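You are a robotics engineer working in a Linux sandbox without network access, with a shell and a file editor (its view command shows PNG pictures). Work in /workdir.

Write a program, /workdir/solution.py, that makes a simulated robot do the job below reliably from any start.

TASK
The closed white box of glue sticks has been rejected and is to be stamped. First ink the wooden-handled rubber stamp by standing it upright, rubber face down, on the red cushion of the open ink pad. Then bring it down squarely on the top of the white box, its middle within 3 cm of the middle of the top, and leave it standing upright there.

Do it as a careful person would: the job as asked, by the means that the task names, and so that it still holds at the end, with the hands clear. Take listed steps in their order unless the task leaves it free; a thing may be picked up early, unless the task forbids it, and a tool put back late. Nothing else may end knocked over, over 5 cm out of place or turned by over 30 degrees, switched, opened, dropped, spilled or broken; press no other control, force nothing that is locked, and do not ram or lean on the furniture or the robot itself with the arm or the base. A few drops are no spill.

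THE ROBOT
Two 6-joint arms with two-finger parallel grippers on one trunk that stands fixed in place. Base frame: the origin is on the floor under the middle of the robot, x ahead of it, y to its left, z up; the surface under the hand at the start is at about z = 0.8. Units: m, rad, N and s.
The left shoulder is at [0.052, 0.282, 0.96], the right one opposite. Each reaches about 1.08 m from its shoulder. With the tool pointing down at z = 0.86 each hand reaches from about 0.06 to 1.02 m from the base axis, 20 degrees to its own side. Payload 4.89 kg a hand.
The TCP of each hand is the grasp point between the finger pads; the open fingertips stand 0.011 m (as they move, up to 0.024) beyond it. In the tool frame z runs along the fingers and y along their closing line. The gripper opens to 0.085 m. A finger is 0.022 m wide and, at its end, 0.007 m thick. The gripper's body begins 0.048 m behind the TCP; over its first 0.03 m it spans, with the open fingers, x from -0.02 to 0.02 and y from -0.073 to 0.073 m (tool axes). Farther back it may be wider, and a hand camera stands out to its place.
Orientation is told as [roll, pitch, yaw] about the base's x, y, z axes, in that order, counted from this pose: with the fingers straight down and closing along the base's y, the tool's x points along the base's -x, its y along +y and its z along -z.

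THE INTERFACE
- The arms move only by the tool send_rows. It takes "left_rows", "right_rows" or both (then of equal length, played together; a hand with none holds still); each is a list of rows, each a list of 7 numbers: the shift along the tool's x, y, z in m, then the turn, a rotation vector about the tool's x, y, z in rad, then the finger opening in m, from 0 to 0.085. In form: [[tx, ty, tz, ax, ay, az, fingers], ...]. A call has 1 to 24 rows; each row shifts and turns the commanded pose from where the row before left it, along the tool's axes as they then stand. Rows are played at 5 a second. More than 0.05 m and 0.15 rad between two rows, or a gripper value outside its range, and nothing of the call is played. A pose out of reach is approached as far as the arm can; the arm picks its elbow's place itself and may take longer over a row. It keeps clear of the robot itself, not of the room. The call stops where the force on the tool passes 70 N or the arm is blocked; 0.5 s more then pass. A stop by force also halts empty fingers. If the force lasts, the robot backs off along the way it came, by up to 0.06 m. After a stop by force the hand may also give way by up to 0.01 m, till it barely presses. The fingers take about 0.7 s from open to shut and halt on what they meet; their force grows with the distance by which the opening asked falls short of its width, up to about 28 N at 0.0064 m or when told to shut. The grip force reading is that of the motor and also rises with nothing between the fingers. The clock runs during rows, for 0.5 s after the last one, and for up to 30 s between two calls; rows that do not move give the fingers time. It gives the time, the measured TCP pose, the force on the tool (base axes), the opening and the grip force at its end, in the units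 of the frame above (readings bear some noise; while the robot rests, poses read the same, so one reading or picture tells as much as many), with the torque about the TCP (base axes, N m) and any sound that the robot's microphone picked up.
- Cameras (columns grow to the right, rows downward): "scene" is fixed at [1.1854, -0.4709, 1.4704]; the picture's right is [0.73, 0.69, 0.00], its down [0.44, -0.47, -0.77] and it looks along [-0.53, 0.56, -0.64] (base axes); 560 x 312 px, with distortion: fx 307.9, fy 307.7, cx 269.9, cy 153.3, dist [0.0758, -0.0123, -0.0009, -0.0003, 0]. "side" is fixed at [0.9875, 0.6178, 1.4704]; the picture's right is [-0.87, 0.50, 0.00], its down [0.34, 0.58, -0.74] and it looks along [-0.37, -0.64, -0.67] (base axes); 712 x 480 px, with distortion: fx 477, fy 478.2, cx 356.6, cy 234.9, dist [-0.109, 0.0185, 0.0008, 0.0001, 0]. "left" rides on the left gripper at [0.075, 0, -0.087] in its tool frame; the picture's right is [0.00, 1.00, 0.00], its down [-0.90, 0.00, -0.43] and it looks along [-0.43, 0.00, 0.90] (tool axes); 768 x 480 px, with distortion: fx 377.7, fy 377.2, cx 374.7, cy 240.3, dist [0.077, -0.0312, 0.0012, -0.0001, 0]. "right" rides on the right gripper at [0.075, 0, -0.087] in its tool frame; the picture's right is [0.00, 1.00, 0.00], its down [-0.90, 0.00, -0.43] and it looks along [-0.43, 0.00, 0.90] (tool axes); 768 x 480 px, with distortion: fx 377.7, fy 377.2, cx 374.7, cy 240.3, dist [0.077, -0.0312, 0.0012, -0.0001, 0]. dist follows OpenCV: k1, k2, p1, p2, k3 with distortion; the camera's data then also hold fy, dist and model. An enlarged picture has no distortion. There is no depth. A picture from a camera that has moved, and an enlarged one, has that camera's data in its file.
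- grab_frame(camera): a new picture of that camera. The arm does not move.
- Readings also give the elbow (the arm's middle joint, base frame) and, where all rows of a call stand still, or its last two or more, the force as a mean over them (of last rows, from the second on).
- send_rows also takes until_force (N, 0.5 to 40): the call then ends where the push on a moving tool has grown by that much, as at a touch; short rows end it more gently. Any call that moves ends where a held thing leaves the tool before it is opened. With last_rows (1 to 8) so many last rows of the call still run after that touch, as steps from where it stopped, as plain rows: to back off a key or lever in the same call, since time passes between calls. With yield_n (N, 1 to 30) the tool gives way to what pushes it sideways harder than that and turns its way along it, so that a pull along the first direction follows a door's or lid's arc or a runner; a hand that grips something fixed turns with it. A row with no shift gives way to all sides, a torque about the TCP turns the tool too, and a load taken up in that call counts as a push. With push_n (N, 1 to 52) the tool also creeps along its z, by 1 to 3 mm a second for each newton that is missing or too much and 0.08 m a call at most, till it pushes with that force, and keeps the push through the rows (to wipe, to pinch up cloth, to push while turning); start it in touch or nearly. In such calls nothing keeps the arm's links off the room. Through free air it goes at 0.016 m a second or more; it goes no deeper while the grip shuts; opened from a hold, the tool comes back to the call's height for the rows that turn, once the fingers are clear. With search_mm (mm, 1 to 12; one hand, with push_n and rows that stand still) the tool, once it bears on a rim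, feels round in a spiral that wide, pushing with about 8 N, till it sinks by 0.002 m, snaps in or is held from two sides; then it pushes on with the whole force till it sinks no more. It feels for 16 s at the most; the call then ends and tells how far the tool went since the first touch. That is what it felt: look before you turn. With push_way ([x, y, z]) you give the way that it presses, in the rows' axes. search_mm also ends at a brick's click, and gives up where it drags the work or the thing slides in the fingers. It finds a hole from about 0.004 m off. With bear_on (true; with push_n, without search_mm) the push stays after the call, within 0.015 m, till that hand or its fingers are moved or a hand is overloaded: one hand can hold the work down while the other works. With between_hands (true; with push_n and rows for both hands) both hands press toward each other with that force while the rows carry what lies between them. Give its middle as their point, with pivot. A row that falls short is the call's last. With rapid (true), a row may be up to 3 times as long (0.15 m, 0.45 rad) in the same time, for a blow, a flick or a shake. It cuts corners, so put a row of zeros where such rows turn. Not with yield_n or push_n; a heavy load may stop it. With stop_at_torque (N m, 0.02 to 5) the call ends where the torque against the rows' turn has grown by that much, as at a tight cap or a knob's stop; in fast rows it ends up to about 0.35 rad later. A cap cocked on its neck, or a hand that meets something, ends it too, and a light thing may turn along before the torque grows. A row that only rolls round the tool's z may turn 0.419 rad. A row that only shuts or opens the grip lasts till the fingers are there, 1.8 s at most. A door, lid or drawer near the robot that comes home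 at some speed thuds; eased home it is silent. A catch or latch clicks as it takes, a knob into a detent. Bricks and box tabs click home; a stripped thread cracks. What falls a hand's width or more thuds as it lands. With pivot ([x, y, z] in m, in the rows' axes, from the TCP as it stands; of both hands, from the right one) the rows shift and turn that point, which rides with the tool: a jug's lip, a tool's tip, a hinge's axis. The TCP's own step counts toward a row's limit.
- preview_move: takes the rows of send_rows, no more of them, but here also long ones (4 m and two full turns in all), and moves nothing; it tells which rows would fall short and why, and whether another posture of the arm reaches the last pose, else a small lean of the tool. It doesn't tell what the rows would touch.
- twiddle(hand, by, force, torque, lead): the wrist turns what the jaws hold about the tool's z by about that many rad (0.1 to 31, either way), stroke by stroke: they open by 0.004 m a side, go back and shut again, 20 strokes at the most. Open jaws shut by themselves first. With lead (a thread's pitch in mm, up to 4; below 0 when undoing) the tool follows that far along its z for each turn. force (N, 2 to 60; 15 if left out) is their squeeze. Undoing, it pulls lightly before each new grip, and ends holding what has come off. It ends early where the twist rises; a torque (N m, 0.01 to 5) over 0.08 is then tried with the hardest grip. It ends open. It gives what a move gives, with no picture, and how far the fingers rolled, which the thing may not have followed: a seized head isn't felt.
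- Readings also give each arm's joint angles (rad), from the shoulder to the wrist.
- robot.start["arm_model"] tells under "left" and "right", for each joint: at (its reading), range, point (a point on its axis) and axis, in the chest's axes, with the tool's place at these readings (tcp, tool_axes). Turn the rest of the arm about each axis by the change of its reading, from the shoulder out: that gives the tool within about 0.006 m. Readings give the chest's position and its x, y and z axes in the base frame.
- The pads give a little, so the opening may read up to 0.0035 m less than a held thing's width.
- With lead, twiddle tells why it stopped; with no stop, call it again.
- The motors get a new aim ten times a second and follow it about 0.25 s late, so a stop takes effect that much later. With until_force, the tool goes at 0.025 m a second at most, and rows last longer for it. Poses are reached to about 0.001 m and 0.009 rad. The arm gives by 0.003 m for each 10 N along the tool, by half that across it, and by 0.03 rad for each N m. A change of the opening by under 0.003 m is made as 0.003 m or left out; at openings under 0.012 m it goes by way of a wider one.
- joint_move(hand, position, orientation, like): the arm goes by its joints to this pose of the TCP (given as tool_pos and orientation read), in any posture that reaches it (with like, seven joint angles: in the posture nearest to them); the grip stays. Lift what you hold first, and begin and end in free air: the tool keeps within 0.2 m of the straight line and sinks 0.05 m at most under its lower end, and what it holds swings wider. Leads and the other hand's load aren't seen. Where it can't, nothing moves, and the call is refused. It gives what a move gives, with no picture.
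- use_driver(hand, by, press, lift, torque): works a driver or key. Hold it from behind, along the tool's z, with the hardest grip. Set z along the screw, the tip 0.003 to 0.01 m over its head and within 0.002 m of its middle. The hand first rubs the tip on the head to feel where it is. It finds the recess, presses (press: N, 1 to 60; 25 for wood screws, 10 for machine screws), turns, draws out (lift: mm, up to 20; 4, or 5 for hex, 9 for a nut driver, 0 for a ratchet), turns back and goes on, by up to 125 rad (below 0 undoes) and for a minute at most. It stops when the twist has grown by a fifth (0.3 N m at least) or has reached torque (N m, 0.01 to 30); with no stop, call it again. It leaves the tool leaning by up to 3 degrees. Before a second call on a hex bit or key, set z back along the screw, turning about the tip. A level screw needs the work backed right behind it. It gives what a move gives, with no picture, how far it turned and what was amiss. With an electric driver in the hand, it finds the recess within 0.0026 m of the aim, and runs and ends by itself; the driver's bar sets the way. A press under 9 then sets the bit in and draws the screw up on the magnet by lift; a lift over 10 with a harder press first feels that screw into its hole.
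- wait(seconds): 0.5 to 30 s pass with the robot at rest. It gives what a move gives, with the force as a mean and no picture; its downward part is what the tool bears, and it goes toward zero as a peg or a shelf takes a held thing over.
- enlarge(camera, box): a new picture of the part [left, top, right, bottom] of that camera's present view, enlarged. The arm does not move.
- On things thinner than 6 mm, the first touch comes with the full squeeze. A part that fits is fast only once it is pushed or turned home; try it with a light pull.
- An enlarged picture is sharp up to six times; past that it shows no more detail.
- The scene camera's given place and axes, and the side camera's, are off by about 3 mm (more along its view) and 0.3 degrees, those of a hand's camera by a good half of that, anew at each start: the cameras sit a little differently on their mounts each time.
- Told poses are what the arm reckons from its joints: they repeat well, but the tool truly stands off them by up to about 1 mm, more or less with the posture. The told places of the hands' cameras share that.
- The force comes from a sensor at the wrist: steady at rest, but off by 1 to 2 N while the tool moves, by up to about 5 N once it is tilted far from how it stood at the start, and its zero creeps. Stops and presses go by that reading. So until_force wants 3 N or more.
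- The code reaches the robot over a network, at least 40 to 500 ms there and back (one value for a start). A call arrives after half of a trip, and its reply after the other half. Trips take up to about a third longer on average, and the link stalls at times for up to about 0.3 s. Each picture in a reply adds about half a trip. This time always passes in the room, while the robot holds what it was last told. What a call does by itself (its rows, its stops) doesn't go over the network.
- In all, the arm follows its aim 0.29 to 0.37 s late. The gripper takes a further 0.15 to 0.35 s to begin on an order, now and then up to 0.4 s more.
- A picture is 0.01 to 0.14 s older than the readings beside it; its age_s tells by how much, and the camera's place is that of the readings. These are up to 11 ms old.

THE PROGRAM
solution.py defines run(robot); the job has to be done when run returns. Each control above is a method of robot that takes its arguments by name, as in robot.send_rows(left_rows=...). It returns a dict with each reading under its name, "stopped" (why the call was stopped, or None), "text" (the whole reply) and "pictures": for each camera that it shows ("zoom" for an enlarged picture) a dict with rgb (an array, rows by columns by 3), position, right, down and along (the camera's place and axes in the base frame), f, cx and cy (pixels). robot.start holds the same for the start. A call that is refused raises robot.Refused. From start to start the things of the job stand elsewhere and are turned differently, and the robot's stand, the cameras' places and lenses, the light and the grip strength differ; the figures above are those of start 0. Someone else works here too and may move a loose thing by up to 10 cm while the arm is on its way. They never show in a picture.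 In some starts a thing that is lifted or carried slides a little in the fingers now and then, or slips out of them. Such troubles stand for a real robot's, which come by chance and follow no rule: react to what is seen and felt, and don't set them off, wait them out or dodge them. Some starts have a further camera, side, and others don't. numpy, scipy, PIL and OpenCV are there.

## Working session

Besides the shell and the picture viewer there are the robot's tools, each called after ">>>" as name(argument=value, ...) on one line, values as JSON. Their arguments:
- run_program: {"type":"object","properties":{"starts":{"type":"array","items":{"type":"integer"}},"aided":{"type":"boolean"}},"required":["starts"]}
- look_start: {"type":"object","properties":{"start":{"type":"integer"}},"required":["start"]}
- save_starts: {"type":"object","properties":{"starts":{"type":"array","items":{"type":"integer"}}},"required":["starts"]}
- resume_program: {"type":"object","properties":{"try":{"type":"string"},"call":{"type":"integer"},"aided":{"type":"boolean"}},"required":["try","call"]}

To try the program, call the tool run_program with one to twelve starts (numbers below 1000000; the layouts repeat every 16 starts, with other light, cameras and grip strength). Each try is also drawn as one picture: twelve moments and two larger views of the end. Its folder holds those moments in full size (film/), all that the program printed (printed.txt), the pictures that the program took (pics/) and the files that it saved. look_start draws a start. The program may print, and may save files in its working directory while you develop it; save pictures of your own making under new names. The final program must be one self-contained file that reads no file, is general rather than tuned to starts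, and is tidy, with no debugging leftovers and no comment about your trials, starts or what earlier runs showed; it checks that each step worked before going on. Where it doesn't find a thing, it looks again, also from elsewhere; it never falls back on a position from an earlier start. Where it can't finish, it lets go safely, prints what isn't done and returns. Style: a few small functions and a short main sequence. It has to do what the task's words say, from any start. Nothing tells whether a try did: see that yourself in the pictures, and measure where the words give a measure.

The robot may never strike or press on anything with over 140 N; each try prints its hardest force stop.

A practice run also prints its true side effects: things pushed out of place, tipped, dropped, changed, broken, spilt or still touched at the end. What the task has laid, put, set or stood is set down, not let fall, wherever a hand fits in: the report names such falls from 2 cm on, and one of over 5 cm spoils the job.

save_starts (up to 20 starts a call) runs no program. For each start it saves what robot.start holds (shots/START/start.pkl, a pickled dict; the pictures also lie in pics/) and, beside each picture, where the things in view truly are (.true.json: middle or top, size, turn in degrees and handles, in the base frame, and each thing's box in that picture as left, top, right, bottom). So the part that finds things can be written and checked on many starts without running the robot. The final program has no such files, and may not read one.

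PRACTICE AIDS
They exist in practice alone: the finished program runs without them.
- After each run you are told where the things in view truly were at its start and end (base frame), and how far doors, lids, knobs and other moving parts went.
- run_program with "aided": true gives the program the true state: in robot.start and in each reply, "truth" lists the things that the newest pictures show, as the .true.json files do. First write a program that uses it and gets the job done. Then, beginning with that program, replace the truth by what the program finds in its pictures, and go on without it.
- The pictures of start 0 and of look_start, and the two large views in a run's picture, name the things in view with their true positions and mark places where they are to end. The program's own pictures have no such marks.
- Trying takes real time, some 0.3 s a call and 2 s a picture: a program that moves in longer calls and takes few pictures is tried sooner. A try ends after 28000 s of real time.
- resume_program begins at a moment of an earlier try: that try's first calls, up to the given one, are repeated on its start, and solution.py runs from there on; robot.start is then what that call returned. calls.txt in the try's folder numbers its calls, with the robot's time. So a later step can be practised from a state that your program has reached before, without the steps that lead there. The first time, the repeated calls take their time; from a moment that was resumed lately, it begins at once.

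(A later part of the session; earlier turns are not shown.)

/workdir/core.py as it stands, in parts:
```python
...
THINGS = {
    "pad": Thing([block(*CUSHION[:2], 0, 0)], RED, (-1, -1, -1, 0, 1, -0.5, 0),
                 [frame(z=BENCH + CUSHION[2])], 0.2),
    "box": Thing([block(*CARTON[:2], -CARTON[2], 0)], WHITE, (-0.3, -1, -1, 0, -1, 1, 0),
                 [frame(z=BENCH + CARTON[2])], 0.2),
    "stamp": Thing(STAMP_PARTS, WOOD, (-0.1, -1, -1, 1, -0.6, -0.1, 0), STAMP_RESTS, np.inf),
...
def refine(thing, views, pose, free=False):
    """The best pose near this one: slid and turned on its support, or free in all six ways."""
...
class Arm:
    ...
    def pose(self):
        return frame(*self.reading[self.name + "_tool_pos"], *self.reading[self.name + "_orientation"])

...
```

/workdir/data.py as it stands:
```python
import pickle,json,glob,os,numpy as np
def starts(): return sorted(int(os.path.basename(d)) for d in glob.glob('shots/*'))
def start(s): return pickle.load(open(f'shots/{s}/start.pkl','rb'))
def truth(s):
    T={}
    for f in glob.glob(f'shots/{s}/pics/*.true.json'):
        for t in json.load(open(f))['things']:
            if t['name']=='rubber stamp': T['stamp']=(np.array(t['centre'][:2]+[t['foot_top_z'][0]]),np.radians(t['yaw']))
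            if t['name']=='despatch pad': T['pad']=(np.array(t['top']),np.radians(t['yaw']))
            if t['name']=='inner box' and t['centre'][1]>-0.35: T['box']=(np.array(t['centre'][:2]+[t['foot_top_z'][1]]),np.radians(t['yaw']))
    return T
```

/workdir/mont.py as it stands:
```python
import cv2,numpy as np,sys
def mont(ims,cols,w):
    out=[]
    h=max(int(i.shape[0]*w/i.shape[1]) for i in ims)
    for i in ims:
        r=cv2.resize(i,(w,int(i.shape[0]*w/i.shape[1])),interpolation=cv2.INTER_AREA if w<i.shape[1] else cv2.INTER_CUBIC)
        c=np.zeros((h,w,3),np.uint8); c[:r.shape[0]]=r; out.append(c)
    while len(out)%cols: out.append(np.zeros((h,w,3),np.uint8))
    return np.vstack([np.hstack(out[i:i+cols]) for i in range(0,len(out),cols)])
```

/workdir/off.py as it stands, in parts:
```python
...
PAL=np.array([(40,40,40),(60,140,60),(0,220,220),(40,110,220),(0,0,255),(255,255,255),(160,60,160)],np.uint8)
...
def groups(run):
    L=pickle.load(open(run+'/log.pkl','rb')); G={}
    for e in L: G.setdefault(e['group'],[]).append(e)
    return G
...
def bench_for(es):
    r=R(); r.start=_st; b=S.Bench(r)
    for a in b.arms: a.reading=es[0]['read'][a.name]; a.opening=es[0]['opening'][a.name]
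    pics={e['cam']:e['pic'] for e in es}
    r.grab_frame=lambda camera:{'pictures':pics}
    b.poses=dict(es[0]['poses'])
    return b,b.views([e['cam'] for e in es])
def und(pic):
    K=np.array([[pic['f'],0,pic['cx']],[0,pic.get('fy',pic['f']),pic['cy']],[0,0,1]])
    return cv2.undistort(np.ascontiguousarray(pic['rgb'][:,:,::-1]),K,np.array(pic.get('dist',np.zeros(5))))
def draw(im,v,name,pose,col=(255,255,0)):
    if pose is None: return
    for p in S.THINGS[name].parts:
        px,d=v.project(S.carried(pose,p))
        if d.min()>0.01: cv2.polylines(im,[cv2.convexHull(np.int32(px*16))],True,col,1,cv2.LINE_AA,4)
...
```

```bash
cd /workdir && sed -n 312,332p core.py; cat runs/006_start10/printed.txt | cut -c1-230 | grep -v '^  #' | head -150
```

```text
            way[:, :2] -= (np.maximum(spare - reach, 0) * [np.cos(heading), np.sin(heading)]).T
        return way

    def send(self, rows, **options):
        """Play rows of shifts and turns; True unless the call was stopped."""
        rows = [[*map(float, row), self.opening] for row in rows]
        self.reading = self.robot.send_rows(**{self.name + "_rows": rows}, **options)
        return self.reading["stopped"] is None

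    def follow(self, way, pace, **options):
        """Go along a way at about `pace` m a row, easing in and out; True unless stopped."""
        steps = np.diff(way, axis=0)
        effort = np.maximum(norm(steps[:, :3], axis=1), np.abs(steps[:, 3:]).sum(axis=1) / 3.2)
        marks = np.r_[0, np.cumsum(effort / pace + 1e-9)]
        calls = int(marks[-1] // 21) + 1
        ease = (1 - np.cos(np.linspace(0, np.pi, int(marks[-1] / calls) + 3))) / 2
        for call in range(calls):
            at = (call + np.r_[ease, 1]) * marks[-1] / calls
            poses = frame(*[np.interp(at, marks, column) for column in way.T])
            moves = inv(poses[:-1]) @ poses[1:]
            rows = np.c_[moves[:, :3, 3], Rotation.from_matrix(moves[:, :3, :3]).as_rotvec()]
   g1 pad   (0.9554 0.0273 0.8140 yaw 114.0 tilt 0.0) m=0.79 0.2s ERR [-0.6  5.3  0. ] mm yaw -1.0 truetilt None
   g1 box   (0.9915 -0.1385 0.8600 yaw 20.8 tilt 0.0) m=0.90 0.3s ERR [4.5 2.5 0. ] mm yaw 1.8 truetilt 0
   g1 stamp (1.0906 0.2176 0.8000 yaw -93.4 tilt 0.0) m=0.74 0.7s ERR [2.6 2.6 0. ] mm yaw -3.4 truetilt 0
PLAN pad -> True left cost 3.18 pick [ 1.091  0.218  0.858  0.    -0.698 -0.262] put [ 0.955  0.027  0.872 -0.    -0.698  0.216] slack [0.009 0.052] room [0.025 0.043] 0.0s
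   g2 pad   (0.9597 0.0220 0.8140 yaw 115.1 tilt 0.0) m=0.85 0.0s ERR [3.7 0.  0. ] mm yaw 0.1 truetilt None
   g2 box   (0.9949 -0.1368 0.8600 yaw 21.5 tilt 0.0) m=0.93 0.0s ERR [7.9 4.2 0. ] mm yaw 2.5 truetilt 0
   g2 stamp (1.0838 0.2168 0.8000 yaw -84.2 tilt 0.0) m=0.85 0.0s ERR [-4.2  1.8  0. ] mm yaw 5.8 truetilt 0
   g3 pad   (0.9607 0.0202 0.8140 yaw 115.0 tilt 0.0) m=0.87 0.0s ERR [ 4.7 -1.8  0. ] mm yaw -0.0 truetilt None
   g3 box   (0.9950 -0.1368 0.8600 yaw 21.4 tilt 0.0) m=0.93 0.0s ERR [8.  4.2 0. ] mm yaw 2.4 truetilt 0
   g3 stamp (1.0860 0.2163 0.8000 yaw -83.1 tilt 0.0) m=0.84 0.0s ERR [-2.   1.3  0. ] mm yaw 6.9 truetilt 0
   g4 pad   (0.9607 0.0204 0.8140 yaw 114.9 tilt 0.0) m=0.87 0.0s ERR [ 4.7 -1.6  0. ] mm yaw -0.1 truetilt None
   g4 box   (0.9950 -0.1371 0.8600 yaw 21.2 tilt 0.0) m=0.93 0.0s ERR [8.  3.9 0. ] mm yaw 2.2 truetilt 0
   g4 stamp (1.0857 0.2165 0.8000 yaw -82.6 tilt 0.0) m=0.77 0.5s ERR [-2.3  1.5  0. ] mm yaw 7.4 truetilt 0
STEP take True
   g5 HELD* (0.9286 0.0195 0.8607 yaw -41.9 tilt 15.1) m=0.82 (0.70) ERR [-25.3   0.1  15.4] mm yaw 31.1 truetilt 0 | prior ERR [-3.   0.9  0.3] mm yaw 7.6 truetilt 0
   g5 pad   (0.9503 0.0219 0.8140 yaw 112.3 tilt 0.0) m=0.90 0.0s ERR [-5.7 -0.1  0. ] mm yaw -2.7 truetilt None
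   g5 box   (0.9933 -0.1463 0.8600 yaw 20.7 tilt 0.0) m=0.86 0.0s ERR [ 6.3 -5.3  0. ] mm yaw 1.7 truetilt 0
   g6 HELD* (0.9777 0.0096 0.8358 yaw -100.5 tilt 13.5) m=0.94 (0.69) ERR [-5.9  2.8 -1.3] mm yaw -0.5 truetilt 15 | prior ERR [-25.2  12.1   8.1] mm yaw 32.7 truetilt 15
   g6 pad   (0.9500 0.0248 0.8140 yaw 112.7 tilt 0.0) m=0.91 0.0s ERR [-6.   2.8  0. ] mm yaw -2.3 truetilt None
   g6 box   (0.9994 -0.1429 0.8600 yaw 22.3 tilt 0.0) m=0.83 0.0s ERR [12.4 -1.9  0. ] mm yaw 3.3 truetilt 0
   g7 HELD* (0.9313 0.0249 0.8573 yaw -62.1 tilt 2.8) m=0.80 (0.72) ERR [-24.2  -2.3  13.3] mm yaw 3.9 truetilt 2 | prior ERR [-6.3 -0.8  0.5] mm yaw -1.7 truetilt 2
   g7 pad   (0.9483 0.0217 0.8140 yaw 114.5 tilt 0.0) m=0.89 0.0s ERR [-7.7 -0.3  0. ] mm yaw -0.5 truetilt None
   g7 box   (0.9934 -0.1456 0.8600 yaw 19.5 tilt 0.0) m=0.86 0.0s ERR [ 6.4 -4.6  0. ] mm yaw 0.5 truetilt 0
   g8 HELD  (0.9495 0.0217 0.8294 yaw -62.1 tilt 0.4) m=0.82 (0.82) ERR [-21.3   0.9  11.4] mm yaw 6.9 truetilt 7 | prior ERR [-23.2   0.7  11.1] mm yaw 3.8 truetilt 7
   g8 pad   (0.9483 0.0220 0.8140 yaw 114.6 tilt 0.0) m=0.91 0.0s ERR [-7.7 -0.   0. ] mm yaw -0.4 truetilt None
   g8 box   (0.9959 -0.1458 0.8600 yaw 17.2 tilt 0.0) m=0.79 0.4s ERR [ 8.9 -4.8  0. ] mm yaw -1.8 truetilt 0
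STEP touch True
   g9 HELD  (0.9455 0.0188 0.8572 yaw -48.5 tilt 1.9) m=0.80 (0.78) ERR [-25.8  -1.   10.2] mm yaw 20.5 truetilt 7 | prior ERR [-23.4   0.3  11.7] mm yaw 3.6 truetilt 7
   g9 pad   (0.9523 0.0219 0.8140 yaw 113.6 tilt 0.0) m=0.89 0.0s ERR [-3.7 -0.1  0. ] mm yaw -1.4 truetilt None
   g9 box   (0.9921 -0.1454 0.8600 yaw 19.0 tilt 0.0) m=0.85 0.0s ERR [ 5.1 -4.4  0. ] mm yaw -0.0 truetilt 0
   g10 HELD  (0.9492 0.0208 0.8309 yaw -54.8 tilt 7.7) m=0.82 (0.82) ERR [-21.6   0.3  12.5] mm yaw 15.2 truetilt 7 | prior ERR [-23.7   0.3  11.5] mm yaw 3.9 truetilt 7
   g10 pad   (0.9482 0.0219 0.8140 yaw 114.7 tilt 0.0) m=0.93 0.0s ERR [-7.8 -0.1  0. ] mm yaw -0.3 truetilt None
   g10 box   (0.9955 -0.1460 0.8600 yaw 16.9 tilt 0.0) m=0.79 0.3s ERR [ 8.5 -5.   0. ] mm yaw -2.1 truetilt 0
STEP touch True
   g11 HELD  (0.9490 0.0192 0.8581 yaw -47.4 tilt 1.7) m=0.80 (0.78) ERR [-27.5   0.3  11.1] mm yaw 22.6 truetilt 7 | prior ERR [-23.8   1.3  12. ] mm yaw 3.7 truetilt 7
   g11 pad   (0.9528 0.0219 0.8140 yaw 115.0 tilt 0.0) m=0.90 0.0s ERR [-3.2 -0.1  0. ] mm yaw 0.0 truetilt None
   g11 box   (0.9916 -0.1451 0.8600 yaw 18.7 tilt 0.0) m=0.86 0.0s ERR [ 4.6 -4.1  0. ] mm yaw -0.3 truetilt 0
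   g12 HELD  (0.9556 0.0197 0.8302 yaw -61.2 tilt 2.2) m=0.82 (0.81) ERR [-21.4   0.2  11.2] mm yaw 7.8 truetilt 8 | prior ERR [-23.9   0.6  11. ] mm yaw 4.4 truetilt 8
   g12 pad   (0.9485 0.0215 0.8140 yaw 114.5 tilt 0.0) m=0.92 0.0s ERR [-7.5 -0.5  0. ] mm yaw -0.5 truetilt None
   g12 box   (0.9938 -0.1454 0.8600 yaw 16.2 tilt 0.0) m=0.80 0.3s ERR [ 6.8 -4.4  0. ] mm yaw -2.8 truetilt 0
STEP put False
   g13 HELD* (0.8544 0.0915 0.8280 yaw -59.6 tilt 13.2) m=0.83 (0.75) ERR [-21.4  -2.1  12. ] mm yaw 4.4 truetilt 8 | prior ERR [-23.7  -0.7  11.2] mm yaw 3.7 truetilt 8
   g13 pad   (0.9489 0.0217 0.8140 yaw 113.9 tilt 0.0) m=0.84 0.0s ERR [-7.1 -0.3  0. ] mm yaw -1.1 truetilt None
   g13 box   (0.9948 -0.1453 0.8600 yaw -168.3 tilt 0.0) m=0.76 0.2s ERR [ 7.8 -4.3  0. ] mm yaw -7.3 truetilt 0
   g14 HELD  (0.8477 0.1435 0.8282 yaw -61.5 tilt 7.2) m=0.79 (0.77) ERR [-19.9  -5.   10.9] mm yaw 3.5 truetilt 6 | prior ERR [-20.6  -5.   12.9] mm yaw 4.9 truetilt 6
   g14 pad   (0.9499 0.0252 0.8140 yaw 117.9 tilt 0.0) m=0.86 0.0s ERR [-6.1  3.2  0. ] mm yaw 2.9 truetilt None
   g14 box   (0.9943 -0.1369 0.8600 yaw -159.1 tilt 0.0) m=0.92 0.0s ERR [7.3 4.1 0. ] mm yaw 1.9 truetilt 0
   g15 HELD  (0.8497 0.1428 0.8137 yaw -60.4 tilt 3.8) m=0.78 (0.77) ERR [-19.5  -4.7  10.6] mm yaw 4.6 truetilt 6 | prior ERR [-19.9  -4.6  12.5] mm yaw 4.9 truetilt 6
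   g15 pad   (0.9512 0.0240 0.8140 yaw 117.9 tilt 0.0) m=0.86 0.0s ERR [-4.8  2.   0. ] mm yaw 2.9 truetilt None
   g15 box   (0.9942 -0.1368 0.8600 yaw -159.1 tilt 0.0) m=0.93 0.0s ERR [7.2 4.2 0. ] mm yaw 1.9 truetilt 0
STEP touch True
   g16 HELD  (0.8485 0.1448 0.8428 yaw -61.0 tilt 6.6) m=0.78 (0.76) ERR [-19.7  -4.3  10.6] mm yaw 4.0 truetilt 6 | prior ERR [-20.   -4.6  12.8] mm yaw 4.9 truetilt 6
   g16 pad   (0.9503 0.0248 0.8140 yaw 118.4 tilt 0.0) m=0.86 0.0s ERR [-5.7  2.8  0. ] mm yaw 3.4 truetilt None
   g16 box   (0.9944 -0.1369 0.8600 yaw -159.1 tilt 0.0) m=0.90 0.0s ERR [7.4 4.1 0. ] mm yaw 1.9 truetilt 0
   g17 HELD  (0.8489 0.1434 0.8138 yaw -60.7 tilt 4.9) m=0.79 (0.77) ERR [-19.8  -4.6  10.7] mm yaw 4.3 truetilt 5 | prior ERR [-19.8  -4.3  12.3] mm yaw 4.9 truetilt 5
   g17 pad   (0.9506 0.0241 0.8140 yaw 117.1 tilt 0.0) m=0.86 0.0s ERR [-5.4  2.1  0. ] mm yaw 2.1 truetilt None
   g17 box   (0.9944 -0.1368 0.8600 yaw -159.0 tilt 0.0) m=0.93 0.0s ERR [7.4 4.2 0. ] mm yaw 2.0 truetilt 0
STEP touch True
   g18 HELD  (0.8473 0.1433 0.8436 yaw -61.3 tilt 7.1) m=0.78 (0.76) ERR [-19.4  -4.2  10.3] mm yaw 3.7 truetilt 6 | prior ERR [-20.2  -4.2  12.3] mm yaw 4.9 truetilt 6
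   g18 pad   (0.9499 0.0246 0.8140 yaw 118.9 tilt 0.0) m=0.86 0.0s ERR [-6.1  2.6  0. ] mm yaw 3.9 truetilt None
   g18 box   (0.9944 -0.1368 0.8600 yaw -159.0 tilt 0.0) m=0.87 0.0s ERR [7.4 4.2 0. ] mm yaw 2.0 truetilt 0
   g19 HELD  (0.8496 0.1422 0.8134 yaw -60.5 tilt 3.6) m=0.78 (0.77) ERR [-20.2  -5.   10.3] mm yaw 4.5 truetilt 5 | prior ERR [-20.7  -4.5  12.2] mm yaw 4.9 truetilt 5
   g19 pad   (0.9513 0.0238 0.8140 yaw 118.1 tilt 0.0) m=0.86 0.0s ERR [-4.7  1.8  0. ] mm yaw 3.1 truetilt None
   g19 box   (0.9944 -0.1368 0.8600 yaw -159.0 tilt 0.0) m=0.91 0.0s ERR [7.4 4.2 0. ] mm yaw 2.0 truetilt 0
STEP touch True
   g20 HELD  (0.8496 0.1437 0.8430 yaw -61.3 tilt 5.9) m=0.78 (0.76) ERR [-20.5  -5.3   9.8] mm yaw 2.7 truetilt 6 | prior ERR [-20.  -5.  12.] mm yaw 4.3 truetilt 6
   g20 pad   (0.9501 0.0250 0.8140 yaw 117.5 tilt 0.0) m=0.86 0.0s ERR [-5.9  3.   0. ] mm yaw 2.5 truetilt None
   g20 box   (0.9944 -0.1368 0.8600 yaw -158.9 tilt 0.0) m=0.89 0.0s ERR [7.4 4.2 0. ] mm yaw 2.1 truetilt 0
STEP put False
STEP touch True
   g21 pad   (0.9556 0.0264 0.8140 yaw 114.1 tilt 0.0) m=0.78 0.3s ERR [-0.4  4.4  0. ] mm yaw -0.9 truetilt None
   g21 box   (0.9906 -0.1389 0.8600 yaw -158.8 tilt 0.0) m=0.89 0.0s ERR [3.6 2.1 0. ] mm yaw 2.2 truetilt 0
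   g21 stamp (0.8739 0.1435 0.8000 yaw 122.1 tilt 0.0) m=0.77 0.8s ERR [ 2.9 -0.5  0. ] mm yaw 5.1 truetilt 0
PLAN pad -> True left cost 0.85 pick [ 0.874  0.144  0.858  0.    -0.436 -0.262] put [ 0.956  0.026  0.872  0.    -0.436 -0.401] slack [0.158 0.037] room [0.043 0.043] 0.1s
   g22 pad   (0.9536 0.0263 0.8140 yaw 115.7 tilt 0.0) m=0.83 0.0s ERR [-2.4  4.3  0. ] mm yaw 0.7 truetilt None
   g22 box   (0.9912 -0.1398 0.8600 yaw -159.0 tilt 0.0) m=0.89 0.0s ERR [4.2 1.2 0. ] mm yaw 2.0 truetilt 0
   g22 stamp (0.8693 0.1455 0.8000 yaw 118.0 tilt 0.0) m=0.89 0.0s ERR [-1.7  1.5  0. ] mm yaw 1.0 truetilt 0
   g23 pad   (0.9538 0.0255 0.8140 yaw 113.9 tilt 0.0) m=0.79 0.2s ERR [-2.2  3.5  0. ] mm yaw -1.1 truetilt None
   g23 box   (0.9946 -0.1388 0.8600 yaw -159.3 tilt 0.0) m=0.85 0.0s ERR [7.6 2.2 0. ] mm yaw 1.7 truetilt 0
   g23 stamp (0.8707 0.1448 0.8000 yaw 119.0 tilt 0.0) m=0.89 0.0s ERR [-0.3  0.8  0. ] mm yaw 2.0 truetilt 0
   g24 pad   (0.9554 0.0240 0.8140 yaw 114.2 tilt 0.0) m=0.80 0.2s ERR [-0.6  2.   0. ] mm yaw -0.8 truetilt None
   g24 box   (0.9945 -0.1386 0.8600 yaw -159.3 tilt 0.0) m=0.81 0.0s ERR [7.5 2.4 0. ] mm yaw 1.7 truetilt 0
   g24 stamp (0.8707 0.1451 0.8000 yaw 121.2 tilt 0.0) m=0.89 0.0s ERR [-0.3  1.1  0. ] mm yaw 4.2 truetilt 0
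STEP take True
   g25 HELD* (0.9539 0.0262 0.8436 yaw 107.7 tilt 2.7) m=0.95 (0.88) ERR [-1.4  1.7  0.6] mm yaw -1.3 truetilt 0 | prior ERR [-1.5 -0.   0.4] mm yaw 5.4 truetilt 0
   g25 pad   (0.9497 0.0254 0.8140 yaw 115.0 tilt 0.0) m=0.87 0.0s ERR [-6.3  3.4  0. ] mm yaw -0.0 truetilt None
   g25 box   (0.9893 -0.1418 0.8600 yaw -155.5 tilt 0.0) m=0.90 0.0s ERR [ 2.3 -0.8  0. ] mm yaw 5.5 truetilt 0
   g26 HELD  (0.9491 0.0251 0.8262 yaw 112.9 tilt 0.8) m=0.93 (0.92) ERR [-2.3  2.4  0.2] mm yaw -3.1 truetilt 2 | prior ERR [-1.   1.9  0.1] mm yaw -1.3 truetilt 2
   g26 pad   (0.9488 0.0249 0.8140 yaw 114.5 tilt 0.0) m=0.85 0.0s ERR [-7.2  2.9  0. ] mm yaw -0.5 truetilt None
   g26 box   (0.9943 -0.1457 0.8600 yaw -159.8 tilt 0.0) m=0.89 0.0s ERR [ 7.3 -4.7  0. ] mm yaw 1.2 truetilt 0
STEP touch True
STEP put True
STEP press True
   g27 pad   (0.9568 0.0243 0.8140 yaw 115.4 tilt 0.0) m=0.68 0.3s ERR [0.8 2.3 0. ] mm yaw 0.4 truetilt None
   g27 box   (0.9907 -0.1386 0.8600 yaw -158.8 tilt 0.0) m=0.89 0.0s ERR [3.7 2.4 0. ] mm yaw 2.2 truetilt 0
   g27 stamp (0.9518 0.0227 0.8140 yaw 116.8 tilt 0.0) m=0.77 0.8s ERR [ 1.8 -1.3  0. ] mm yaw 1.8 truetilt 0
STEP stands_on True
PLAN box -> True right cost 1.15 pick [ 0.952  0.023  0.872  0.    -0.524  0.262] put [ 0.991 -0.139  0.918  0.    -0.524  0.163] slack [0.034 0.053] room [0.043 0.043] 0.1s
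   g28 pad   (0.9569 0.0198 0.8140 yaw 114.8 tilt 0.0) m=0.76 0.2s ERR [ 0.9 -2.2  0. ] mm yaw -0.2 truetilt None
   g28 box   (0.9929 -0.1482 0.8600 yaw -160.4 tilt 0.0) m=0.94 0.0s ERR [ 5.9 -7.2  0. ] mm yaw 0.6 truetilt 0
   g28 stamp (0.9535 0.0222 0.8140 yaw 113.8 tilt 0.0) m=0.88 0.0s ERR [ 3.5 -1.8  0. ] mm yaw -1.2 truetilt 0
   g29 pad   (0.9579 0.0204 0.8140 yaw 115.1 tilt 0.0) m=0.78 0.3s ERR [ 1.9 -1.6  0. ] mm yaw 0.1 truetilt None
   g29 box   (0.9937 -0.1484 0.8600 yaw -160.0 tilt 0.0) m=0.89 0.0s ERR [ 6.7 -7.4  0. ] mm yaw 1.0 truetilt 0
   g29 stamp (0.9550 0.0223 0.8140 yaw 111.3 tilt 0.0) m=0.88 0.0s ERR [ 5.  -1.7  0. ] mm yaw -3.7 truetilt 0
   g30 pad   (0.9579 0.0204 0.8140 yaw 115.2 tilt 0.0) m=0.78 0.2s ERR [ 1.9 -1.6  0. ] mm yaw 0.2 truetilt None
   g30 box   (0.9998 -0.1528 0.8600 yaw -156.4 tilt 0.0) m=0.84 0.0s ERR [ 12.8 -11.8   0. ] mm yaw 4.6 truetilt 0
   g30 stamp (0.9560 0.0225 0.8140 yaw 115.1 tilt 0.0) m=0.88 0.0s ERR [ 6.  -1.5  0. ] mm yaw 0.1 truetilt 0
STEP take True
   g31 HELD* (0.9684 -0.1571 0.9106 yaw 143.6 tilt 10.1) m=0.86 (0.73) ERR [-20.1  -6.4  20. ] mm yaw 30.6 truetilt 0 | prior ERR [ 5.5  0.8 -0.3] mm yaw 0.6 truetilt 0
   g31 pad   (0.9595 0.0177 0.8140 yaw 114.4 tilt 0.0) m=0.88 0.0s ERR [ 3.5 -4.3  0. ] mm yaw -0.6 truetilt None
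   g31 box   (0.9886 -0.1439 0.8600 yaw -161.1 tilt 0.0) m=0.91 0.0s ERR [ 1.6 -2.9  0. ] mm yaw -0.1 truetilt 0
   g32 HELD* (1.0174 -0.1497 0.8774 yaw 93.8 tilt 6.7) m=0.91 (0.80) ERR [ 3.3 -2.8  3.1] mm yaw 0.8 truetilt 10 | prior ERR [-21.5   1.2  15.9] mm yaw 30.7 truetilt 10
   g32 pad   (0.9465 0.0299 0.8140 yaw 113.8 tilt 0.0) m=0.88 0.0s ERR [-9.5  7.9  0. ] mm yaw -1.2 truetilt None
   g32 box   (0.9897 -0.1450 0.8600 yaw -160.3 tilt 0.0) m=0.91 0.0s ERR [ 2.7 -4.   0. ] mm yaw 0.7 truetilt 0
   g33 HELD* (0.9686 -0.1530 0.9043 yaw 131.4 tilt 5.2) m=0.87 (0.73) ERR [-14.9  -7.7  16.1] mm yaw 7.4 truetilt 4 | prior ERR [ 3.4 -0.3  3. ] mm yaw 1.0 truetilt 4
   g33 pad   (0.9598 0.0188 0.8140 yaw 114.8 tilt 0.0) m=0.88 0.0s ERR [ 3.8 -3.2  0. ] mm yaw -0.2 truetilt None
   g33 box   (0.9872 -0.1436 0.8600 yaw -160.2 tilt 0.0) m=0.92 0.0s ERR [ 0.2 -2.6  0. ] mm yaw 0.8 truetilt 0
   g34 HELD  (0.9887 -0.1412 0.8883 yaw 123.8 tilt 3.0) m=0.87 (0.86) ERR [-15.8  -5.5  13.3] mm yaw 6.8 truetilt 9 | prior ERR [-16.7  -6.4  14.6] mm yaw 7.6 truetilt 9
   g34 pad   (0.9601 0.0186 0.8140 yaw 114.5 tilt 0.0) m=0.85 0.0s ERR [ 4.1 -3.4  0. ] mm yaw -0.5 truetilt None
   g34 box   (0.9889 -0.1436 0.8600 yaw -160.4 tilt 0.0) m=0.91 0.0s ERR [ 1.9 -2.6  0. ] mm yaw 0.6 truetilt 0
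   g35 HELD  (0.9902 -0.1430 0.8756 yaw 123.0 tilt 1.2) m=0.89 (0.88) ERR [-15.7  -5.7  13.6] mm yaw 6.0 truetilt 8 | prior ERR [-16.8  -6.   14. ] mm yaw 7.5 truetilt 8
   g35 pad   (0.9603 0.0182 0.8140 yaw 114.6 tilt 0.0) m=0.83 0.0s ERR [ 4.3 -3.8  0. ] mm yaw -0.4 truetilt None
   g35 box   (0.9887 -0.1440 0.8600 yaw -160.4 tilt 0.0) m=0.89 0.0s ERR [ 1.7 -3.   0. ] mm yaw 0.6 truetilt 0
STEP touch True
   g36 HELD  (0.9944 -0.1390 0.9014 yaw 122.0 tilt 3.6) m=0.84 (0.82) ERR [-11.9  -4.1  10.3] mm yaw 5.0 truetilt 7 | prior ERR [-15.8  -6.3  13.5] mm yaw 7.7 truetilt 7
   g36 pad   (0.9634 0.0201 0.8140 yaw 114.5 tilt 0.0) m=0.88 0.0s ERR [ 7.4 -1.9  0. ] mm yaw -0.5 truetilt None
   g36 box   (0.9887 -0.1436 0.8600 yaw -160.6 tilt 0.0) m=0.90 0.0s ERR [ 1.7 -2.6  0. ] mm yaw 0.4 truetilt 0
   g37 HELD  (0.9887 -0.1416 0.8745 yaw 123.3 tilt 2.9) m=0.89 (0.88) ERR [-15.7  -6.4  13.5] mm yaw 6.3 truetilt 7 | prior ERR [-15.5  -7.1  13.8] mm yaw 7.6 truetilt 7
   g37 pad   (0.9610 0.0191 0.8140 yaw 115.7 tilt 0.0) m=0.83 0.0s ERR [ 5.  -2.9  0. ] mm yaw 0.7 truetilt None
   g37 box   (0.9888 -0.1436 0.8600 yaw -160.4 tilt 0.0) m=0.90 0.0s ERR [ 1.8 -2.6  0. ] mm yaw 0.6 truetilt 0
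STEP touch True
   g38 HELD  (0.9918 -0.1394 0.9010 yaw 121.6 tilt 4.5) m=0.84 (0.82) ERR [-13.6  -5.1  10.8] mm yaw 4.6 truetilt 6 | prior ERR [-15.7  -7.   14. ] mm yaw 7.7 truetilt 6
   g38 pad   (0.9619 0.0193 0.8140 yaw 114.8 tilt 0.0) m=0.87 0.0s ERR [ 5.9 -2.7  0. ] mm yaw -0.2 truetilt None
   g38 box   (0.9888 -0.1436 0.8600 yaw -160.5 tilt 0.0) m=0.90 0.0s ERR [ 1.8 -2.6  0. ] mm yaw 0.5 truetilt 0
STEP put False
   g39 HELD* (0.8581 -0.2080 0.8301 yaw 116.9 tilt 13.6) m=0.85 (0.72) ERR [-11.4  -4.   11. ] mm yaw 2.9 truetilt 9 | prior ERR [-15.2  -7.5  12.7] mm yaw 5.8 truetilt 9
   g39 pad   (0.9570 0.0302 0.8140 yaw 118.4 tilt 0.0) m=0.80 0.2s ERR [1.  8.2 0. ] mm yaw 3.4 truetilt None
   g39 box   (0.9931 -0.1439 0.8600 yaw -162.2 tilt 0.0) m=0.84 0.0s ERR [ 6.1 -2.9  0. ] mm yaw -1.2 truetilt 0
   g40 HELD* (0.8617 -0.2221 0.8187 yaw 116.6 tilt 5.3) m=0.94 (0.80) ERR [ 3.  -0.8  1.6] mm yaw -0.4 truetilt 5 | prior ERR [-10.   -1.8  12.8] mm yaw 2.7 truetilt 5
   g40 pad   (0.9571 0.0270 0.8140 yaw 116.4 tilt 0.0) m=0.84 0.0s ERR [1.1 5.  0. ] mm yaw 1.4 truetilt None
   g40 box   (0.9934 -0.1434 0.8600 yaw -162.4 tilt 0.0) m=0.82 0.0s ERR [ 6.4 -2.4  0. ] mm yaw -1.4 truetilt 0
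   g41 HELD  (0.8498 -0.2205 0.8118 yaw 120.6 tilt 0.7) m=0.93 (0.93) ERR [ 3.2 -1.4  1.8] mm yaw -0.4 truetilt 1 | prior ERR [ 3.  -1.3  1.7] mm yaw -0.7 truetilt 1
   g41 pad   (0.9567 0.0298 0.8140 yaw 113.9 tilt 0.0) m=0.82 0.0s ERR [0.7 7.8 0. ] mm yaw -1.1 truetilt None
   g41 box   (0.9938 -0.1424 0.8600 yaw -161.4 tilt 0.0) m=0.81 0.0s ERR [ 6.8 -1.4  0. ] mm yaw -0.4 truetilt 0
STEP touch True
   g42 HELD* (0.8516 -0.2229 0.8317 yaw 121.4 tilt 1.4) m=0.93 (0.69) ERR [ 2.6 -2.1  1.7] mm yaw 0.4 truetilt 0 | prior ERR [ 2.4  0.4 11.2] mm yaw -0.7 truetilt 0
   g42 pad   (0.9604 0.0228 0.8140 yaw 115.1 tilt 0.0) m=0.82 0.0s ERR [4.4 0.8 0. ] mm yaw 0.1 truetilt None
   g42 box   (0.9937 -0.1423 0.8600 yaw -161.4 tilt 0.0) m=0.86 0.0s ERR [ 6.7 -1.3  0. ] mm yaw -0.4 truetilt 0
   g43 HELD  (0.8492 -0.2199 0.8121 yaw 119.1 tilt 2.2) m=0.93 (0.92) ERR [ 2.6 -1.5  2. ] mm yaw -0.9 truetilt 1 | prior ERR [ 2.  -1.9  1.7] mm yaw -0.2 truetilt 1
   g43 pad   (0.9606 0.0234 0.8140 yaw 115.5 tilt 0.0) m=0.83 0.0s ERR [4.6 1.4 0. ] mm yaw 0.5 truetilt None
```

```bash
cd /workdir && cat runs/006_start8/printed.txt | cut -c1-200 | grep -v '^  #' | grep -v ' pad  \| box  ' | head -70
```

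```text
   g1 stamp (0.9575 0.2426 0.8000 yaw -87.6 tilt 0.0) m=0.86 0.6s ERR [1.5 0.6 0. ] mm yaw 2.4 truetilt 0
PLAN pad -> True left cost 0.20 pick [ 0.957  0.243  0.858 -0.    -0.175  0.   ] put [ 0.737  0.127  0.872  0.    -0.175 -0.909] slack [0.043 0.212] room [0.043 0.043] 0.1s
   g2 stamp (0.9567 0.2432 0.8000 yaw -91.1 tilt 0.0) m=0.92 0.0s ERR [0.7 1.2 0. ] mm yaw -1.1 truetilt 0
   g3 stamp (0.9558 0.2432 0.8000 yaw -90.0 tilt 0.0) m=0.92 0.0s ERR [-0.2  1.2  0. ] mm yaw -0.0 truetilt 0
   g4 stamp (0.9548 0.2433 0.8000 yaw -89.5 tilt 0.0) m=0.91 0.0s ERR [-1.2  1.3  0. ] mm yaw 0.5 truetilt 0
STEP take True
   g5 HELD* (0.7389 0.1237 0.8436 yaw -143.0 tilt 2.6) m=0.96 (0.91) ERR [-0.4  3.5 -0.5] mm yaw -1.0 truetilt 0 | prior ERR [-0.8  1.7  0.4] mm yaw -0.0 truetilt 0
   g6 HELD  (0.7360 0.1294 0.8261 yaw -138.8 tilt 0.2) m=0.96 (0.95) ERR [-0.9  3.3 -0.9] mm yaw -0.8 truetilt 3 | prior ERR [-0.6  3.5 -0.9] mm yaw -0.3 truetilt 3
STEP touch True
STEP put True
STEP press True
   g7 stamp (0.7390 0.1257 0.8140 yaw -142.3 tilt 0.0) m=0.85 0.0s ERR [ 2.  -0.3  0. ] mm yaw -4.3 truetilt 0
STEP stands_on True
PLAN box -> True right cost 1.14 pick [ 0.739  0.126  0.872  0.    -0.524  0.262] put [ 1.003 -0.159  0.918 -0.    -0.524  0.276] slack [0.151 0.048] room [0.043 0.043] 0.2s
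   g8 stamp (0.7373 0.1241 0.8140 yaw -136.7 tilt 0.0) m=0.89 0.0s ERR [ 0.3 -1.9  0. ] mm yaw 1.3 truetilt 0
   g9 stamp (0.7375 0.1242 0.8140 yaw -137.2 tilt 0.0) m=0.91 0.0s ERR [ 0.5 -1.8  0. ] mm yaw 0.8 truetilt 0
   g10 stamp (0.7375 0.1241 0.8140 yaw -137.1 tilt 0.0) m=0.90 0.0s ERR [ 0.5 -1.9  0. ] mm yaw 0.9 truetilt 0
STEP take True
   g11 HELD* (0.9815 -0.1693 0.9101 yaw -155.0 tilt 5.5) m=0.92 (0.73) ERR [-26.   -5.9  21.9] mm yaw -12.0 truetilt 1 | prior ERR [-0.  -0.7  0.2] mm yaw 0.8 truetilt 1
   g12 HELD  (1.0139 -0.1526 0.8939 yaw -135.5 tilt 24.7) m=0.93 (0.91) ERR [-29.2 -12.6  19.4] mm yaw -5.5 truetilt 5 | prior ERR [-26.1 -11.2  18.8] mm yaw -12.2 truetilt 5
   g13 HELD  (1.0151 -0.1527 0.8811 yaw -134.8 tilt 22.1) m=0.92 (0.91) ERR [-26.7 -11.8  18.2] mm yaw -4.8 truetilt 1 | prior ERR [-23.9 -11.   18.2] mm yaw -12.2 truetilt 1
STEP touch True
   g14 HELD  (1.0129 -0.1509 0.9079 yaw -139.4 tilt 13.3) m=0.92 (0.90) ERR [-22.9 -10.3  16.9] mm yaw -9.4 truetilt 0 | prior ERR [-23.7 -11.1  17.5] mm yaw -12.1 truetilt 0
   g15 HELD  (1.0132 -0.1522 0.8777 yaw -138.4 tilt 15.0) m=0.92 (0.91) ERR [-23.3 -10.7  17.3] mm yaw -8.4 truetilt 0 | prior ERR [-24.5 -11.3  17.7] mm yaw -12.1 truetilt 0
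STEP touch True
   g16 HELD  (1.0110 -0.1510 0.9066 yaw -139.1 tilt 12.2) m=0.92 (0.91) ERR [-22.2 -10.1  16.8] mm yaw -9.1 truetilt 0 | prior ERR [-23.6 -11.1  17. ] mm yaw -12.6 truetilt 0
   g17 HELD  (1.0148 -0.1511 0.8775 yaw -135.7 tilt 16.7) m=0.92 (0.90) ERR [-22.7 -11.   15.9] mm yaw -5.7 truetilt 0 | prior ERR [-23.8 -11.7  15.8] mm yaw -12.1 truetilt 0
STEP touch True
   g18 HELD  (1.0124 -0.1502 0.9060 yaw -138.3 tilt 12.3) m=0.92 (0.91) ERR [-21.7 -10.5  15.1] mm yaw -8.3 truetilt 0 | prior ERR [-23.9 -11.9  15.4] mm yaw -12.2 truetilt 0
STEP put False
   g19 HELD* (0.8924 -0.0572 0.8308 yaw -144.4 tilt 12.6) m=0.88 (0.77) ERR [-19.7  -6.8  14.8] mm yaw -7.4 truetilt 0 | prior ERR [-24.4  -8.1  15.5] mm yaw -12.6 truetilt 0
   g20 HELD* (0.8855 -0.0603 0.8123 yaw -142.1 tilt 13.4) m=0.92 (0.67) ERR [-1.7 -3.3  1.2] mm yaw -0.1 truetilt 13 | prior ERR [-16.4  -4.6  19.9] mm yaw -7.9 truetilt 13
   g21 HELD  (0.8771 -0.0591 0.8323 yaw -151.5 tilt 1.5) m=0.81 (0.82) ERR [-5.  -1.6  2.3] mm yaw -1.5 truetilt 0 | prior ERR [-2.4 -2.7  0.1] mm yaw -0.0 truetilt 0
   g22 HELD  (0.8787 -0.0594 0.8124 yaw -149.2 tilt 0.6) m=0.86 (0.86) ERR [-3.1 -1.7  0.4] mm yaw 0.8 truetilt 0 | prior ERR [-2.7 -2.  -0.3] mm yaw -0.0 truetilt 0
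STEP touch True
STEP put True
   g23 stamp (0.8838 -0.0589 0.8000 yaw -151.5 tilt 0.0) m=0.86 0.0s ERR [ 1.8 -0.9  0. ] mm yaw -1.5 truetilt 0
PLAN box -> True right cost 1.13 pick [ 0.884 -0.059  0.858  0.    -0.524  0.262] put [ 1.004 -0.157  0.918  0.    -0.524  0.442] slack [0.133 0.045] room [0.038 0.043] 0.2s
   g24 stamp (0.8821 -0.0596 0.8000 yaw -148.7 tilt 0.0) m=0.90 0.0s ERR [ 0.1 -1.6  0. ] mm yaw 1.3 truetilt 0
   g25 stamp (0.8814 -0.0598 0.8000 yaw -149.0 tilt 0.0) m=0.91 0.0s ERR [-0.6 -1.8  0. ] mm yaw 1.0 truetilt 0
   g26 stamp (0.8810 -0.0602 0.8000 yaw -149.4 tilt 0.0) m=0.91 0.0s ERR [-1.  -2.2  0. ] mm yaw 0.6 truetilt 0
STEP take True
   g27 HELD* (0.9940 -0.1680 0.9168 yaw -135.8 tilt 22.6) m=0.93 (0.75) ERR [-28.2 -15.2  22.8] mm yaw 3.2 truetilt 0 | prior ERR [-1.5 -2.5 -0.6] mm yaw 0.7 truetilt 0
STEP put False
   g28 HELD* (0.8872 -0.0597 0.8158 yaw -151.1 tilt 6.9) m=0.92 (0.62) ERR [-8.8 -3.2  7.5] mm yaw 0.9 truetilt 20 | prior ERR [-20.7  -4.   33.1] mm yaw 2.1 truetilt 20
   g29 HELD  (0.8798 -0.0620 0.8176 yaw -150.3 tilt 2.8) m=0.93 (0.92) ERR [-8.3 -3.6  5.6] mm yaw -0.3 truetilt 13 | prior ERR [-10.1  -4.1   6.8] mm yaw 0.1 truetilt 13
STEP touch True
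   g30 HELD  (0.8785 -0.0629 0.8383 yaw -150.8 tilt 11.2) m=0.94 (0.92) ERR [-4.2 -2.7  1.5] mm yaw -0.8 truetilt 13 | prior ERR [-10.3  -3.8   6.1] mm yaw 0.1 truetilt 13
   g31 HELD  (0.8791 -0.0604 0.8089 yaw -150.5 tilt 9.3) m=0.94 (0.93) ERR [-4.8 -2.9  2.4] mm yaw -0.5 truetilt 12 | prior ERR [-9.8 -4.1  6.4] mm yaw 0.1 truetilt 12
STEP touch True
   g32 HELD  (0.8796 -0.0604 0.8389 yaw -150.6 tilt 7.6) m=0.94 (0.92) ERR [-5.4 -3.2  2.6] mm yaw -0.6 truetilt 12 | prior ERR [-9.8 -4.1  6.2] mm yaw 0.1 truetilt 12
   g33 HELD  (0.8797 -0.0602 0.8089 yaw -150.5 tilt 8.3) m=0.95 (0.93) ERR [-4.8 -2.9  2.4] mm yaw -0.5 truetilt 12 | prior ERR [-9.9 -3.9  6.1] mm yaw 0.2 truetilt 12
STEP touch True
   g34 HELD  (0.8798 -0.0595 0.8406 yaw -150.1 tilt 2.8) m=0.93 (0.92) ERR [-7.3 -3.3  4.5] mm yaw -0.1 truetilt 12 | prior ERR [-9.2 -3.8  6. ] mm yaw 0.1 truetilt 12
   g35 HELD  (0.8803 -0.0598 0.8100 yaw -149.8 tilt 4.3) m=0.94 (0.93) ERR [-6.9 -4.3  3.9] mm yaw 0.2 truetilt 12 | prior ERR [-10.1  -4.6   5.9] mm yaw 0.1 truetilt 12
STEP put False
STEP touch True
   g36 stamp (0.8932 -0.0544 0.8000 yaw -156.3 tilt 0.0) m=0.87 0.0s ERR [ 1.2 -1.4  0. ] mm yaw -4.3 truetilt 0
PLAN box -> True right cost 1.14 pick [ 0.893 -0.054  0.858 -0.    -0.524  0.   ] put [ 1.003 -0.158  0.918  0.    -0.524  0.263] slack [0.113 0.047] room [0.042 0.043] 0.1s
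   g37 stamp (0.8918 -0.0551 0.8000 yaw -150.2 tilt 0.0) m=0.92 0.0s ERR [-0.2 -2.1  0. ] mm yaw 1.8 truetilt 0
   g38 stamp (0.8909 -0.0551 0.8000 yaw -150.9 tilt 0.0) m=0.92 0.0s ERR [-1.1 -2.1  0. ] mm yaw 1.1 truetilt 0
   g39 stamp (0.8909 -0.0551 0.8000 yaw -150.6 tilt 0.0) m=0.93 0.0s ERR [-1.1 -2.1  0. ] mm yaw 1.4 truetilt 0
STEP take True
   g40 HELD* (0.9773 -0.1707 0.9123 yaw -154.9 tilt 10.0) m=0.92 (0.73) ERR [-26.   -6.8  22.7] mm yaw -13.9 truetilt 0 | prior ERR [-1.8 -1.8  0.3] mm yaw 0.7 truetilt 0
   g41 HELD  (1.0150 -0.1508 0.8951 yaw -133.5 tilt 29.9) m=0.91 (0.90) ERR [-31.7 -13.9  17.9] mm yaw -5.5 truetilt 10 | prior ERR [-27.5 -12.5  18.1] mm yaw -14.6 truetilt 10
   g42 HELD  (0.9959 -0.1616 0.8781 yaw -140.2 tilt 10.9) m=0.88 (0.89) ERR [-26.2 -12.1  17.4] mm yaw -12.2 truetilt 3 | prior ERR [-25.  -11.6  17.1] mm yaw -13.6 truetilt 3
STEP touch True
   g43 HELD  (1.0123 -0.1523 0.9076 yaw -139.1 tilt 15.8) m=0.89 (0.87) ERR [-24.3 -11.8  16.2] mm yaw -12.1 truetilt 2 | prior ERR [-23.7 -11.8  16.3] mm yaw -14.5 truetilt 2
   g44 HELD  (0.9970 -0.1595 0.8760 yaw -137.8 tilt 10.2) m=0.89 (0.88) ERR [-24.4 -11.5  15.4] mm yaw -9.8 truetilt 0 | prior ERR [-24.3 -12.2  15.7] mm yaw -14.0 truetilt 0
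STEP touch True
```

```bash
cd /workdir && cat runs/006_start12/printed.txt | cut -c1-220 | grep -v ' pad  \| box  ' | head -90
```

```text
  #1 t=4.4 r n=17  pos [0.6599, -0.38, 1.22] ori [0.002, -0.52, 0.749] F [0.3, 0.2, -0.5] w 0.0853 el 1.50 j6 -1.03 
  #2 t=8.8 l n=17  pos [0.6599, 0.3804, 1.2197] ori [0.0, -0.52, -0.747] F [0.4, -0.1, -0.3] w 0.0853 el 1.50 j6 -1.03 
   g1 stamp (0.8983 0.2130 0.8000 yaw -91.8 tilt 0.0) m=0.90 0.6s ERR [ 1.3 -0.   0. ] mm yaw -1.8 truetilt 0
PLAN pad -> True left cost 4.11 pick [ 0.898  0.213  0.858  0.    -0.785 -0.524] put [ 1.083  0.184  0.872  0.    -0.785 -0.195] slack [0.206 0.02 ] room [0.044 0.025] 0.0s
  #7 t=15.2 l n=16  pos [0.8492, 0.2407, 0.9145] ori [-0.003, -0.785, -0.525] F [-0.2, -0.2, 0.7] w 0.0853 el 1.63 j6 -0.44 
   g2 stamp (0.8994 0.2117 0.8000 yaw -91.7 tilt 0.0) m=0.91 0.0s ERR [ 2.4 -1.3  0. ] mm yaw -1.7 truetilt 0
  #10 t=18.9 l n=8 {'until_force': 10} pos [0.8813, 0.2224, 0.8797] ori [-0.003, -0.785, -0.525] F [-0.5, -0.2, 0.9] w 0.0853 el 1.52 j6 -0.42 
   g3 stamp (0.8989 0.2118 0.8000 yaw -91.9 tilt 0.0) m=0.91 0.0s ERR [ 1.9 -1.2  0. ] mm yaw -1.9 truetilt 0
  #13 t=21.7 l n=5 {'until_force': 10} pos [0.899, 0.2121, 0.8579] ori [0.005, -0.789, -0.522] F [-0.3, 0.4, 0.4] w 0.0853 el 1.45 j6 -0.40 
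   g4 stamp (0.8992 0.2114 0.8000 yaw -91.0 tilt 0.0) m=0.92 0.0s ERR [ 2.2 -1.6  0. ] mm yaw -1.0 truetilt 0
  #16 t=24.5 l n=2  pos [0.899, 0.2122, 0.8581] ori [0.005, -0.789, -0.522] F [-0.2, 0.5, 0.4] w 0.0307 el 1.45 j6 -0.40 
STEP take True
  #17 t=29.7 l n=21  pos [1.086, 0.1859, 0.9013] ori [0.011, -0.787, -0.209] F [0.7, -0.1, 0.5] w 0.0307 el 0.39 j6 -0.09 
   g5 HELD* (1.0832 0.1818 0.8460 yaw -72.5 tilt 4.8) m=0.89 (0.79) ERR [ 1.9 -0.4  1.9] mm yaw 0.5 truetilt 4 | prior ERR [ 3.4  0.3 -0.8] mm yaw 0.2 truetilt 4
  #20 t=33.1 l n=10  pos [1.0843, 0.1856, 0.8816] ori [0.117, -0.813, -0.292] F [0.6, -0.2, 0.5] w 0.0307 el 0.45 j6 -0.14 
   g6 HELD  (1.0842 0.1856 0.8256 yaw -73.7 tilt 0.4) m=0.89 (0.89) ERR [ 2.  -0.3  1.6] mm yaw -0.7 truetilt 2 | prior ERR [ 1.9 -0.7  2.1] mm yaw 0.0 truetilt 2
  #23 t=37.1 l n=20 {'until_force': 4} pos [1.0846, 0.1856, 0.8723] ori [0.119, -0.811, -0.293] F [-0.1, -0.4, 2.1] w 0.0307 el 0.45 j6 -0.14 stopped in row 12 (left hand): the force on the tool changed by as much as was
STEP touch True
STEP put True
  #24 t=39.1 l n=6 {'push_n': 8.0} pos [1.0845, 0.1854, 0.8722] ori [0.124, -0.813, -0.298] F [0.7, -0.8, 8.1] w 0.0307 el 0.45 j6 -0.14 
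STEP press True
  #25 t=41.6 l n=2  pos [1.0844, 0.1854, 0.8719] ori [0.125, -0.813, -0.298] F [-0.3, -0.3, 1.1] w 0.0847 el 0.45 j6 -0.14 
  #26 t=44.0 l n=8  pos [1.0269, 0.1928, 0.9227] ori [0.126, -0.812, -0.299] F [1.1, -0.2, 0.5] w 0.0847 el 0.88 j6 -0.14 
  #27 t=49.3 l n=21  pos [0.6595, 0.3805, 1.2194] ori [0.0, -0.52, -0.747] F [0.2, 0.5, 0.5] w 0.0847 el 1.50 j6 -1.03 
   g7 stamp (1.0852 0.1855 0.8140 yaw -71.3 tilt 0.0) m=0.86 0.0s ERR [ 2.2 -0.5  0. ] mm yaw 1.7 truetilt 0
STEP stands_on True
PLAN box -> True left cost 5.20 pick [ 1.085  0.185  0.872 -0.    -0.873  0.   ] put [ 0.949 -0.138  0.918  0.    -0.873 -0.523] slack [0.02  0.028] room [0.019 0.044] 0.0s
  #32 t=55.8 l n=21  pos [1.0232, 0.1835, 0.9239] ori [-0.002, -0.869, -0.003] F [0.8, -0.7, 1.2] w 0.0847 el 0.89 j6 0.08 
   g8 stamp (1.0885 0.1860 0.8140 yaw -70.9 tilt 0.0) m=0.85 0.0s ERR [5.5 0.  0. ] mm yaw 2.1 truetilt 0
  #35 t=59.8 l n=8 {'until_force': 10} pos [1.0657, 0.1863, 0.8913] ori [0.002, -0.876, 0.002] F [0.3, -0.6, 1.1] w 0.0847 el 0.62 j6 0.08 
   g9 stamp (1.0886 0.1858 0.8140 yaw -71.0 tilt 0.0) m=0.74 0.4s ERR [ 5.6 -0.2  0. ] mm yaw 2.0 truetilt 0
  #38 t=63.2 l n=5 {'until_force': 10} pos [1.0886, 0.1857, 0.8715] ori [0.004, -0.873, -0.007] F [0.3, -0.1, 1.1] w 0.0847 el 0.41 j6 0.07 
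   g10 stamp (1.0889 0.1858 0.8140 yaw -71.4 tilt 0.0) m=0.82 0.0s ERR [ 5.9 -0.2  0. ] mm yaw 1.6 truetilt 0
  #41 t=66.2 l n=2  pos [1.0886, 0.1856, 0.8718] ori [0.002, -0.874, -0.007] F [0.0, -0.3, 1.5] w 0.0299 el 0.41 j6 0.07 
STEP take True
  #42 t=70.0 l n=14  pos [1.0271, 0.0389, 0.939] ori [-0.002, -0.874, -0.237] F [0.5, 0.3, 0.0] w 0.0299 el 0.58 j6 0.01 
  #43 t=72.2 l n=14  pos [0.9779, -0.078, 0.9554] ori [0.0, -0.869, -0.431] F [0.8, -0.3, 1.1] w 0.0000 el 0.53 j6 -0.05 stopped in row 8 (left hand): the held thing left the tool; the commanded pose is now the measured 
     TEXT ['heard: thud']
STEP put False
  #44 t=74.4 l n=2  pos [0.9777, -0.0785, 0.9553] ori [-0.002, -0.869, -0.431] F [0.4, -0.1, 0.6] w 0.0853 el 0.53 j6 -0.05 
  #45 t=76.8 l n=8  pos [0.9227, -0.0524, 1.0073] ori [-0.002, -0.869, -0.431] F [0.7, -0.3, 0.7] w 0.0853 el 0.91 j6 -0.05 
  #46 t=82.3 l n=22  pos [0.6587, 0.3792, 1.2203] ori [0.002, -0.518, -0.745] F [0.0, -0.2, -0.8] w 0.0853 el 1.51 j6 -1.03 
   g11 stamp (1.0107 0.0042 0.8160 yaw 47.7 tilt 90.0) m=0.67 0.8s ERR [-1.4  1.   0. ] mm yaw 0.7 truetilt 89
Not done: no hand can bring the stamp to the box
```

```bash
cd /workdir && cat > t1.py <<'E'
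from off import *
ims=[]
for run,g in (('runs/006_start8',11),('runs/006_start10',5),('runs/006_start10',31),('runs/006_start8',5)):
    es=groups(run)[g]; b,vs=bench_for(es)
    hand=[e for e in es if 'hand' in e][0]
    i=['left','right'].index(hand['hand']); arm=b.arms[i]; v=vs[i]
    im=und(es[i]['pic']); lab=PAL[v.colours]
    p=arm.pose@np.linalg.inv(hand['grasp'])
    draw(lab,v,'stamp',p)
    draw(lab,v,'stamp',S.refine(S.THINGS['stamp'],[v],p,free=True),(255,0,0))
    ims+=[im[100:,150:620],lab[100:,150:620]]
cv2.imwrite('v/a.png',mont(ims,4,470))
E
python3 t1.py
```

```text
(no output)
```

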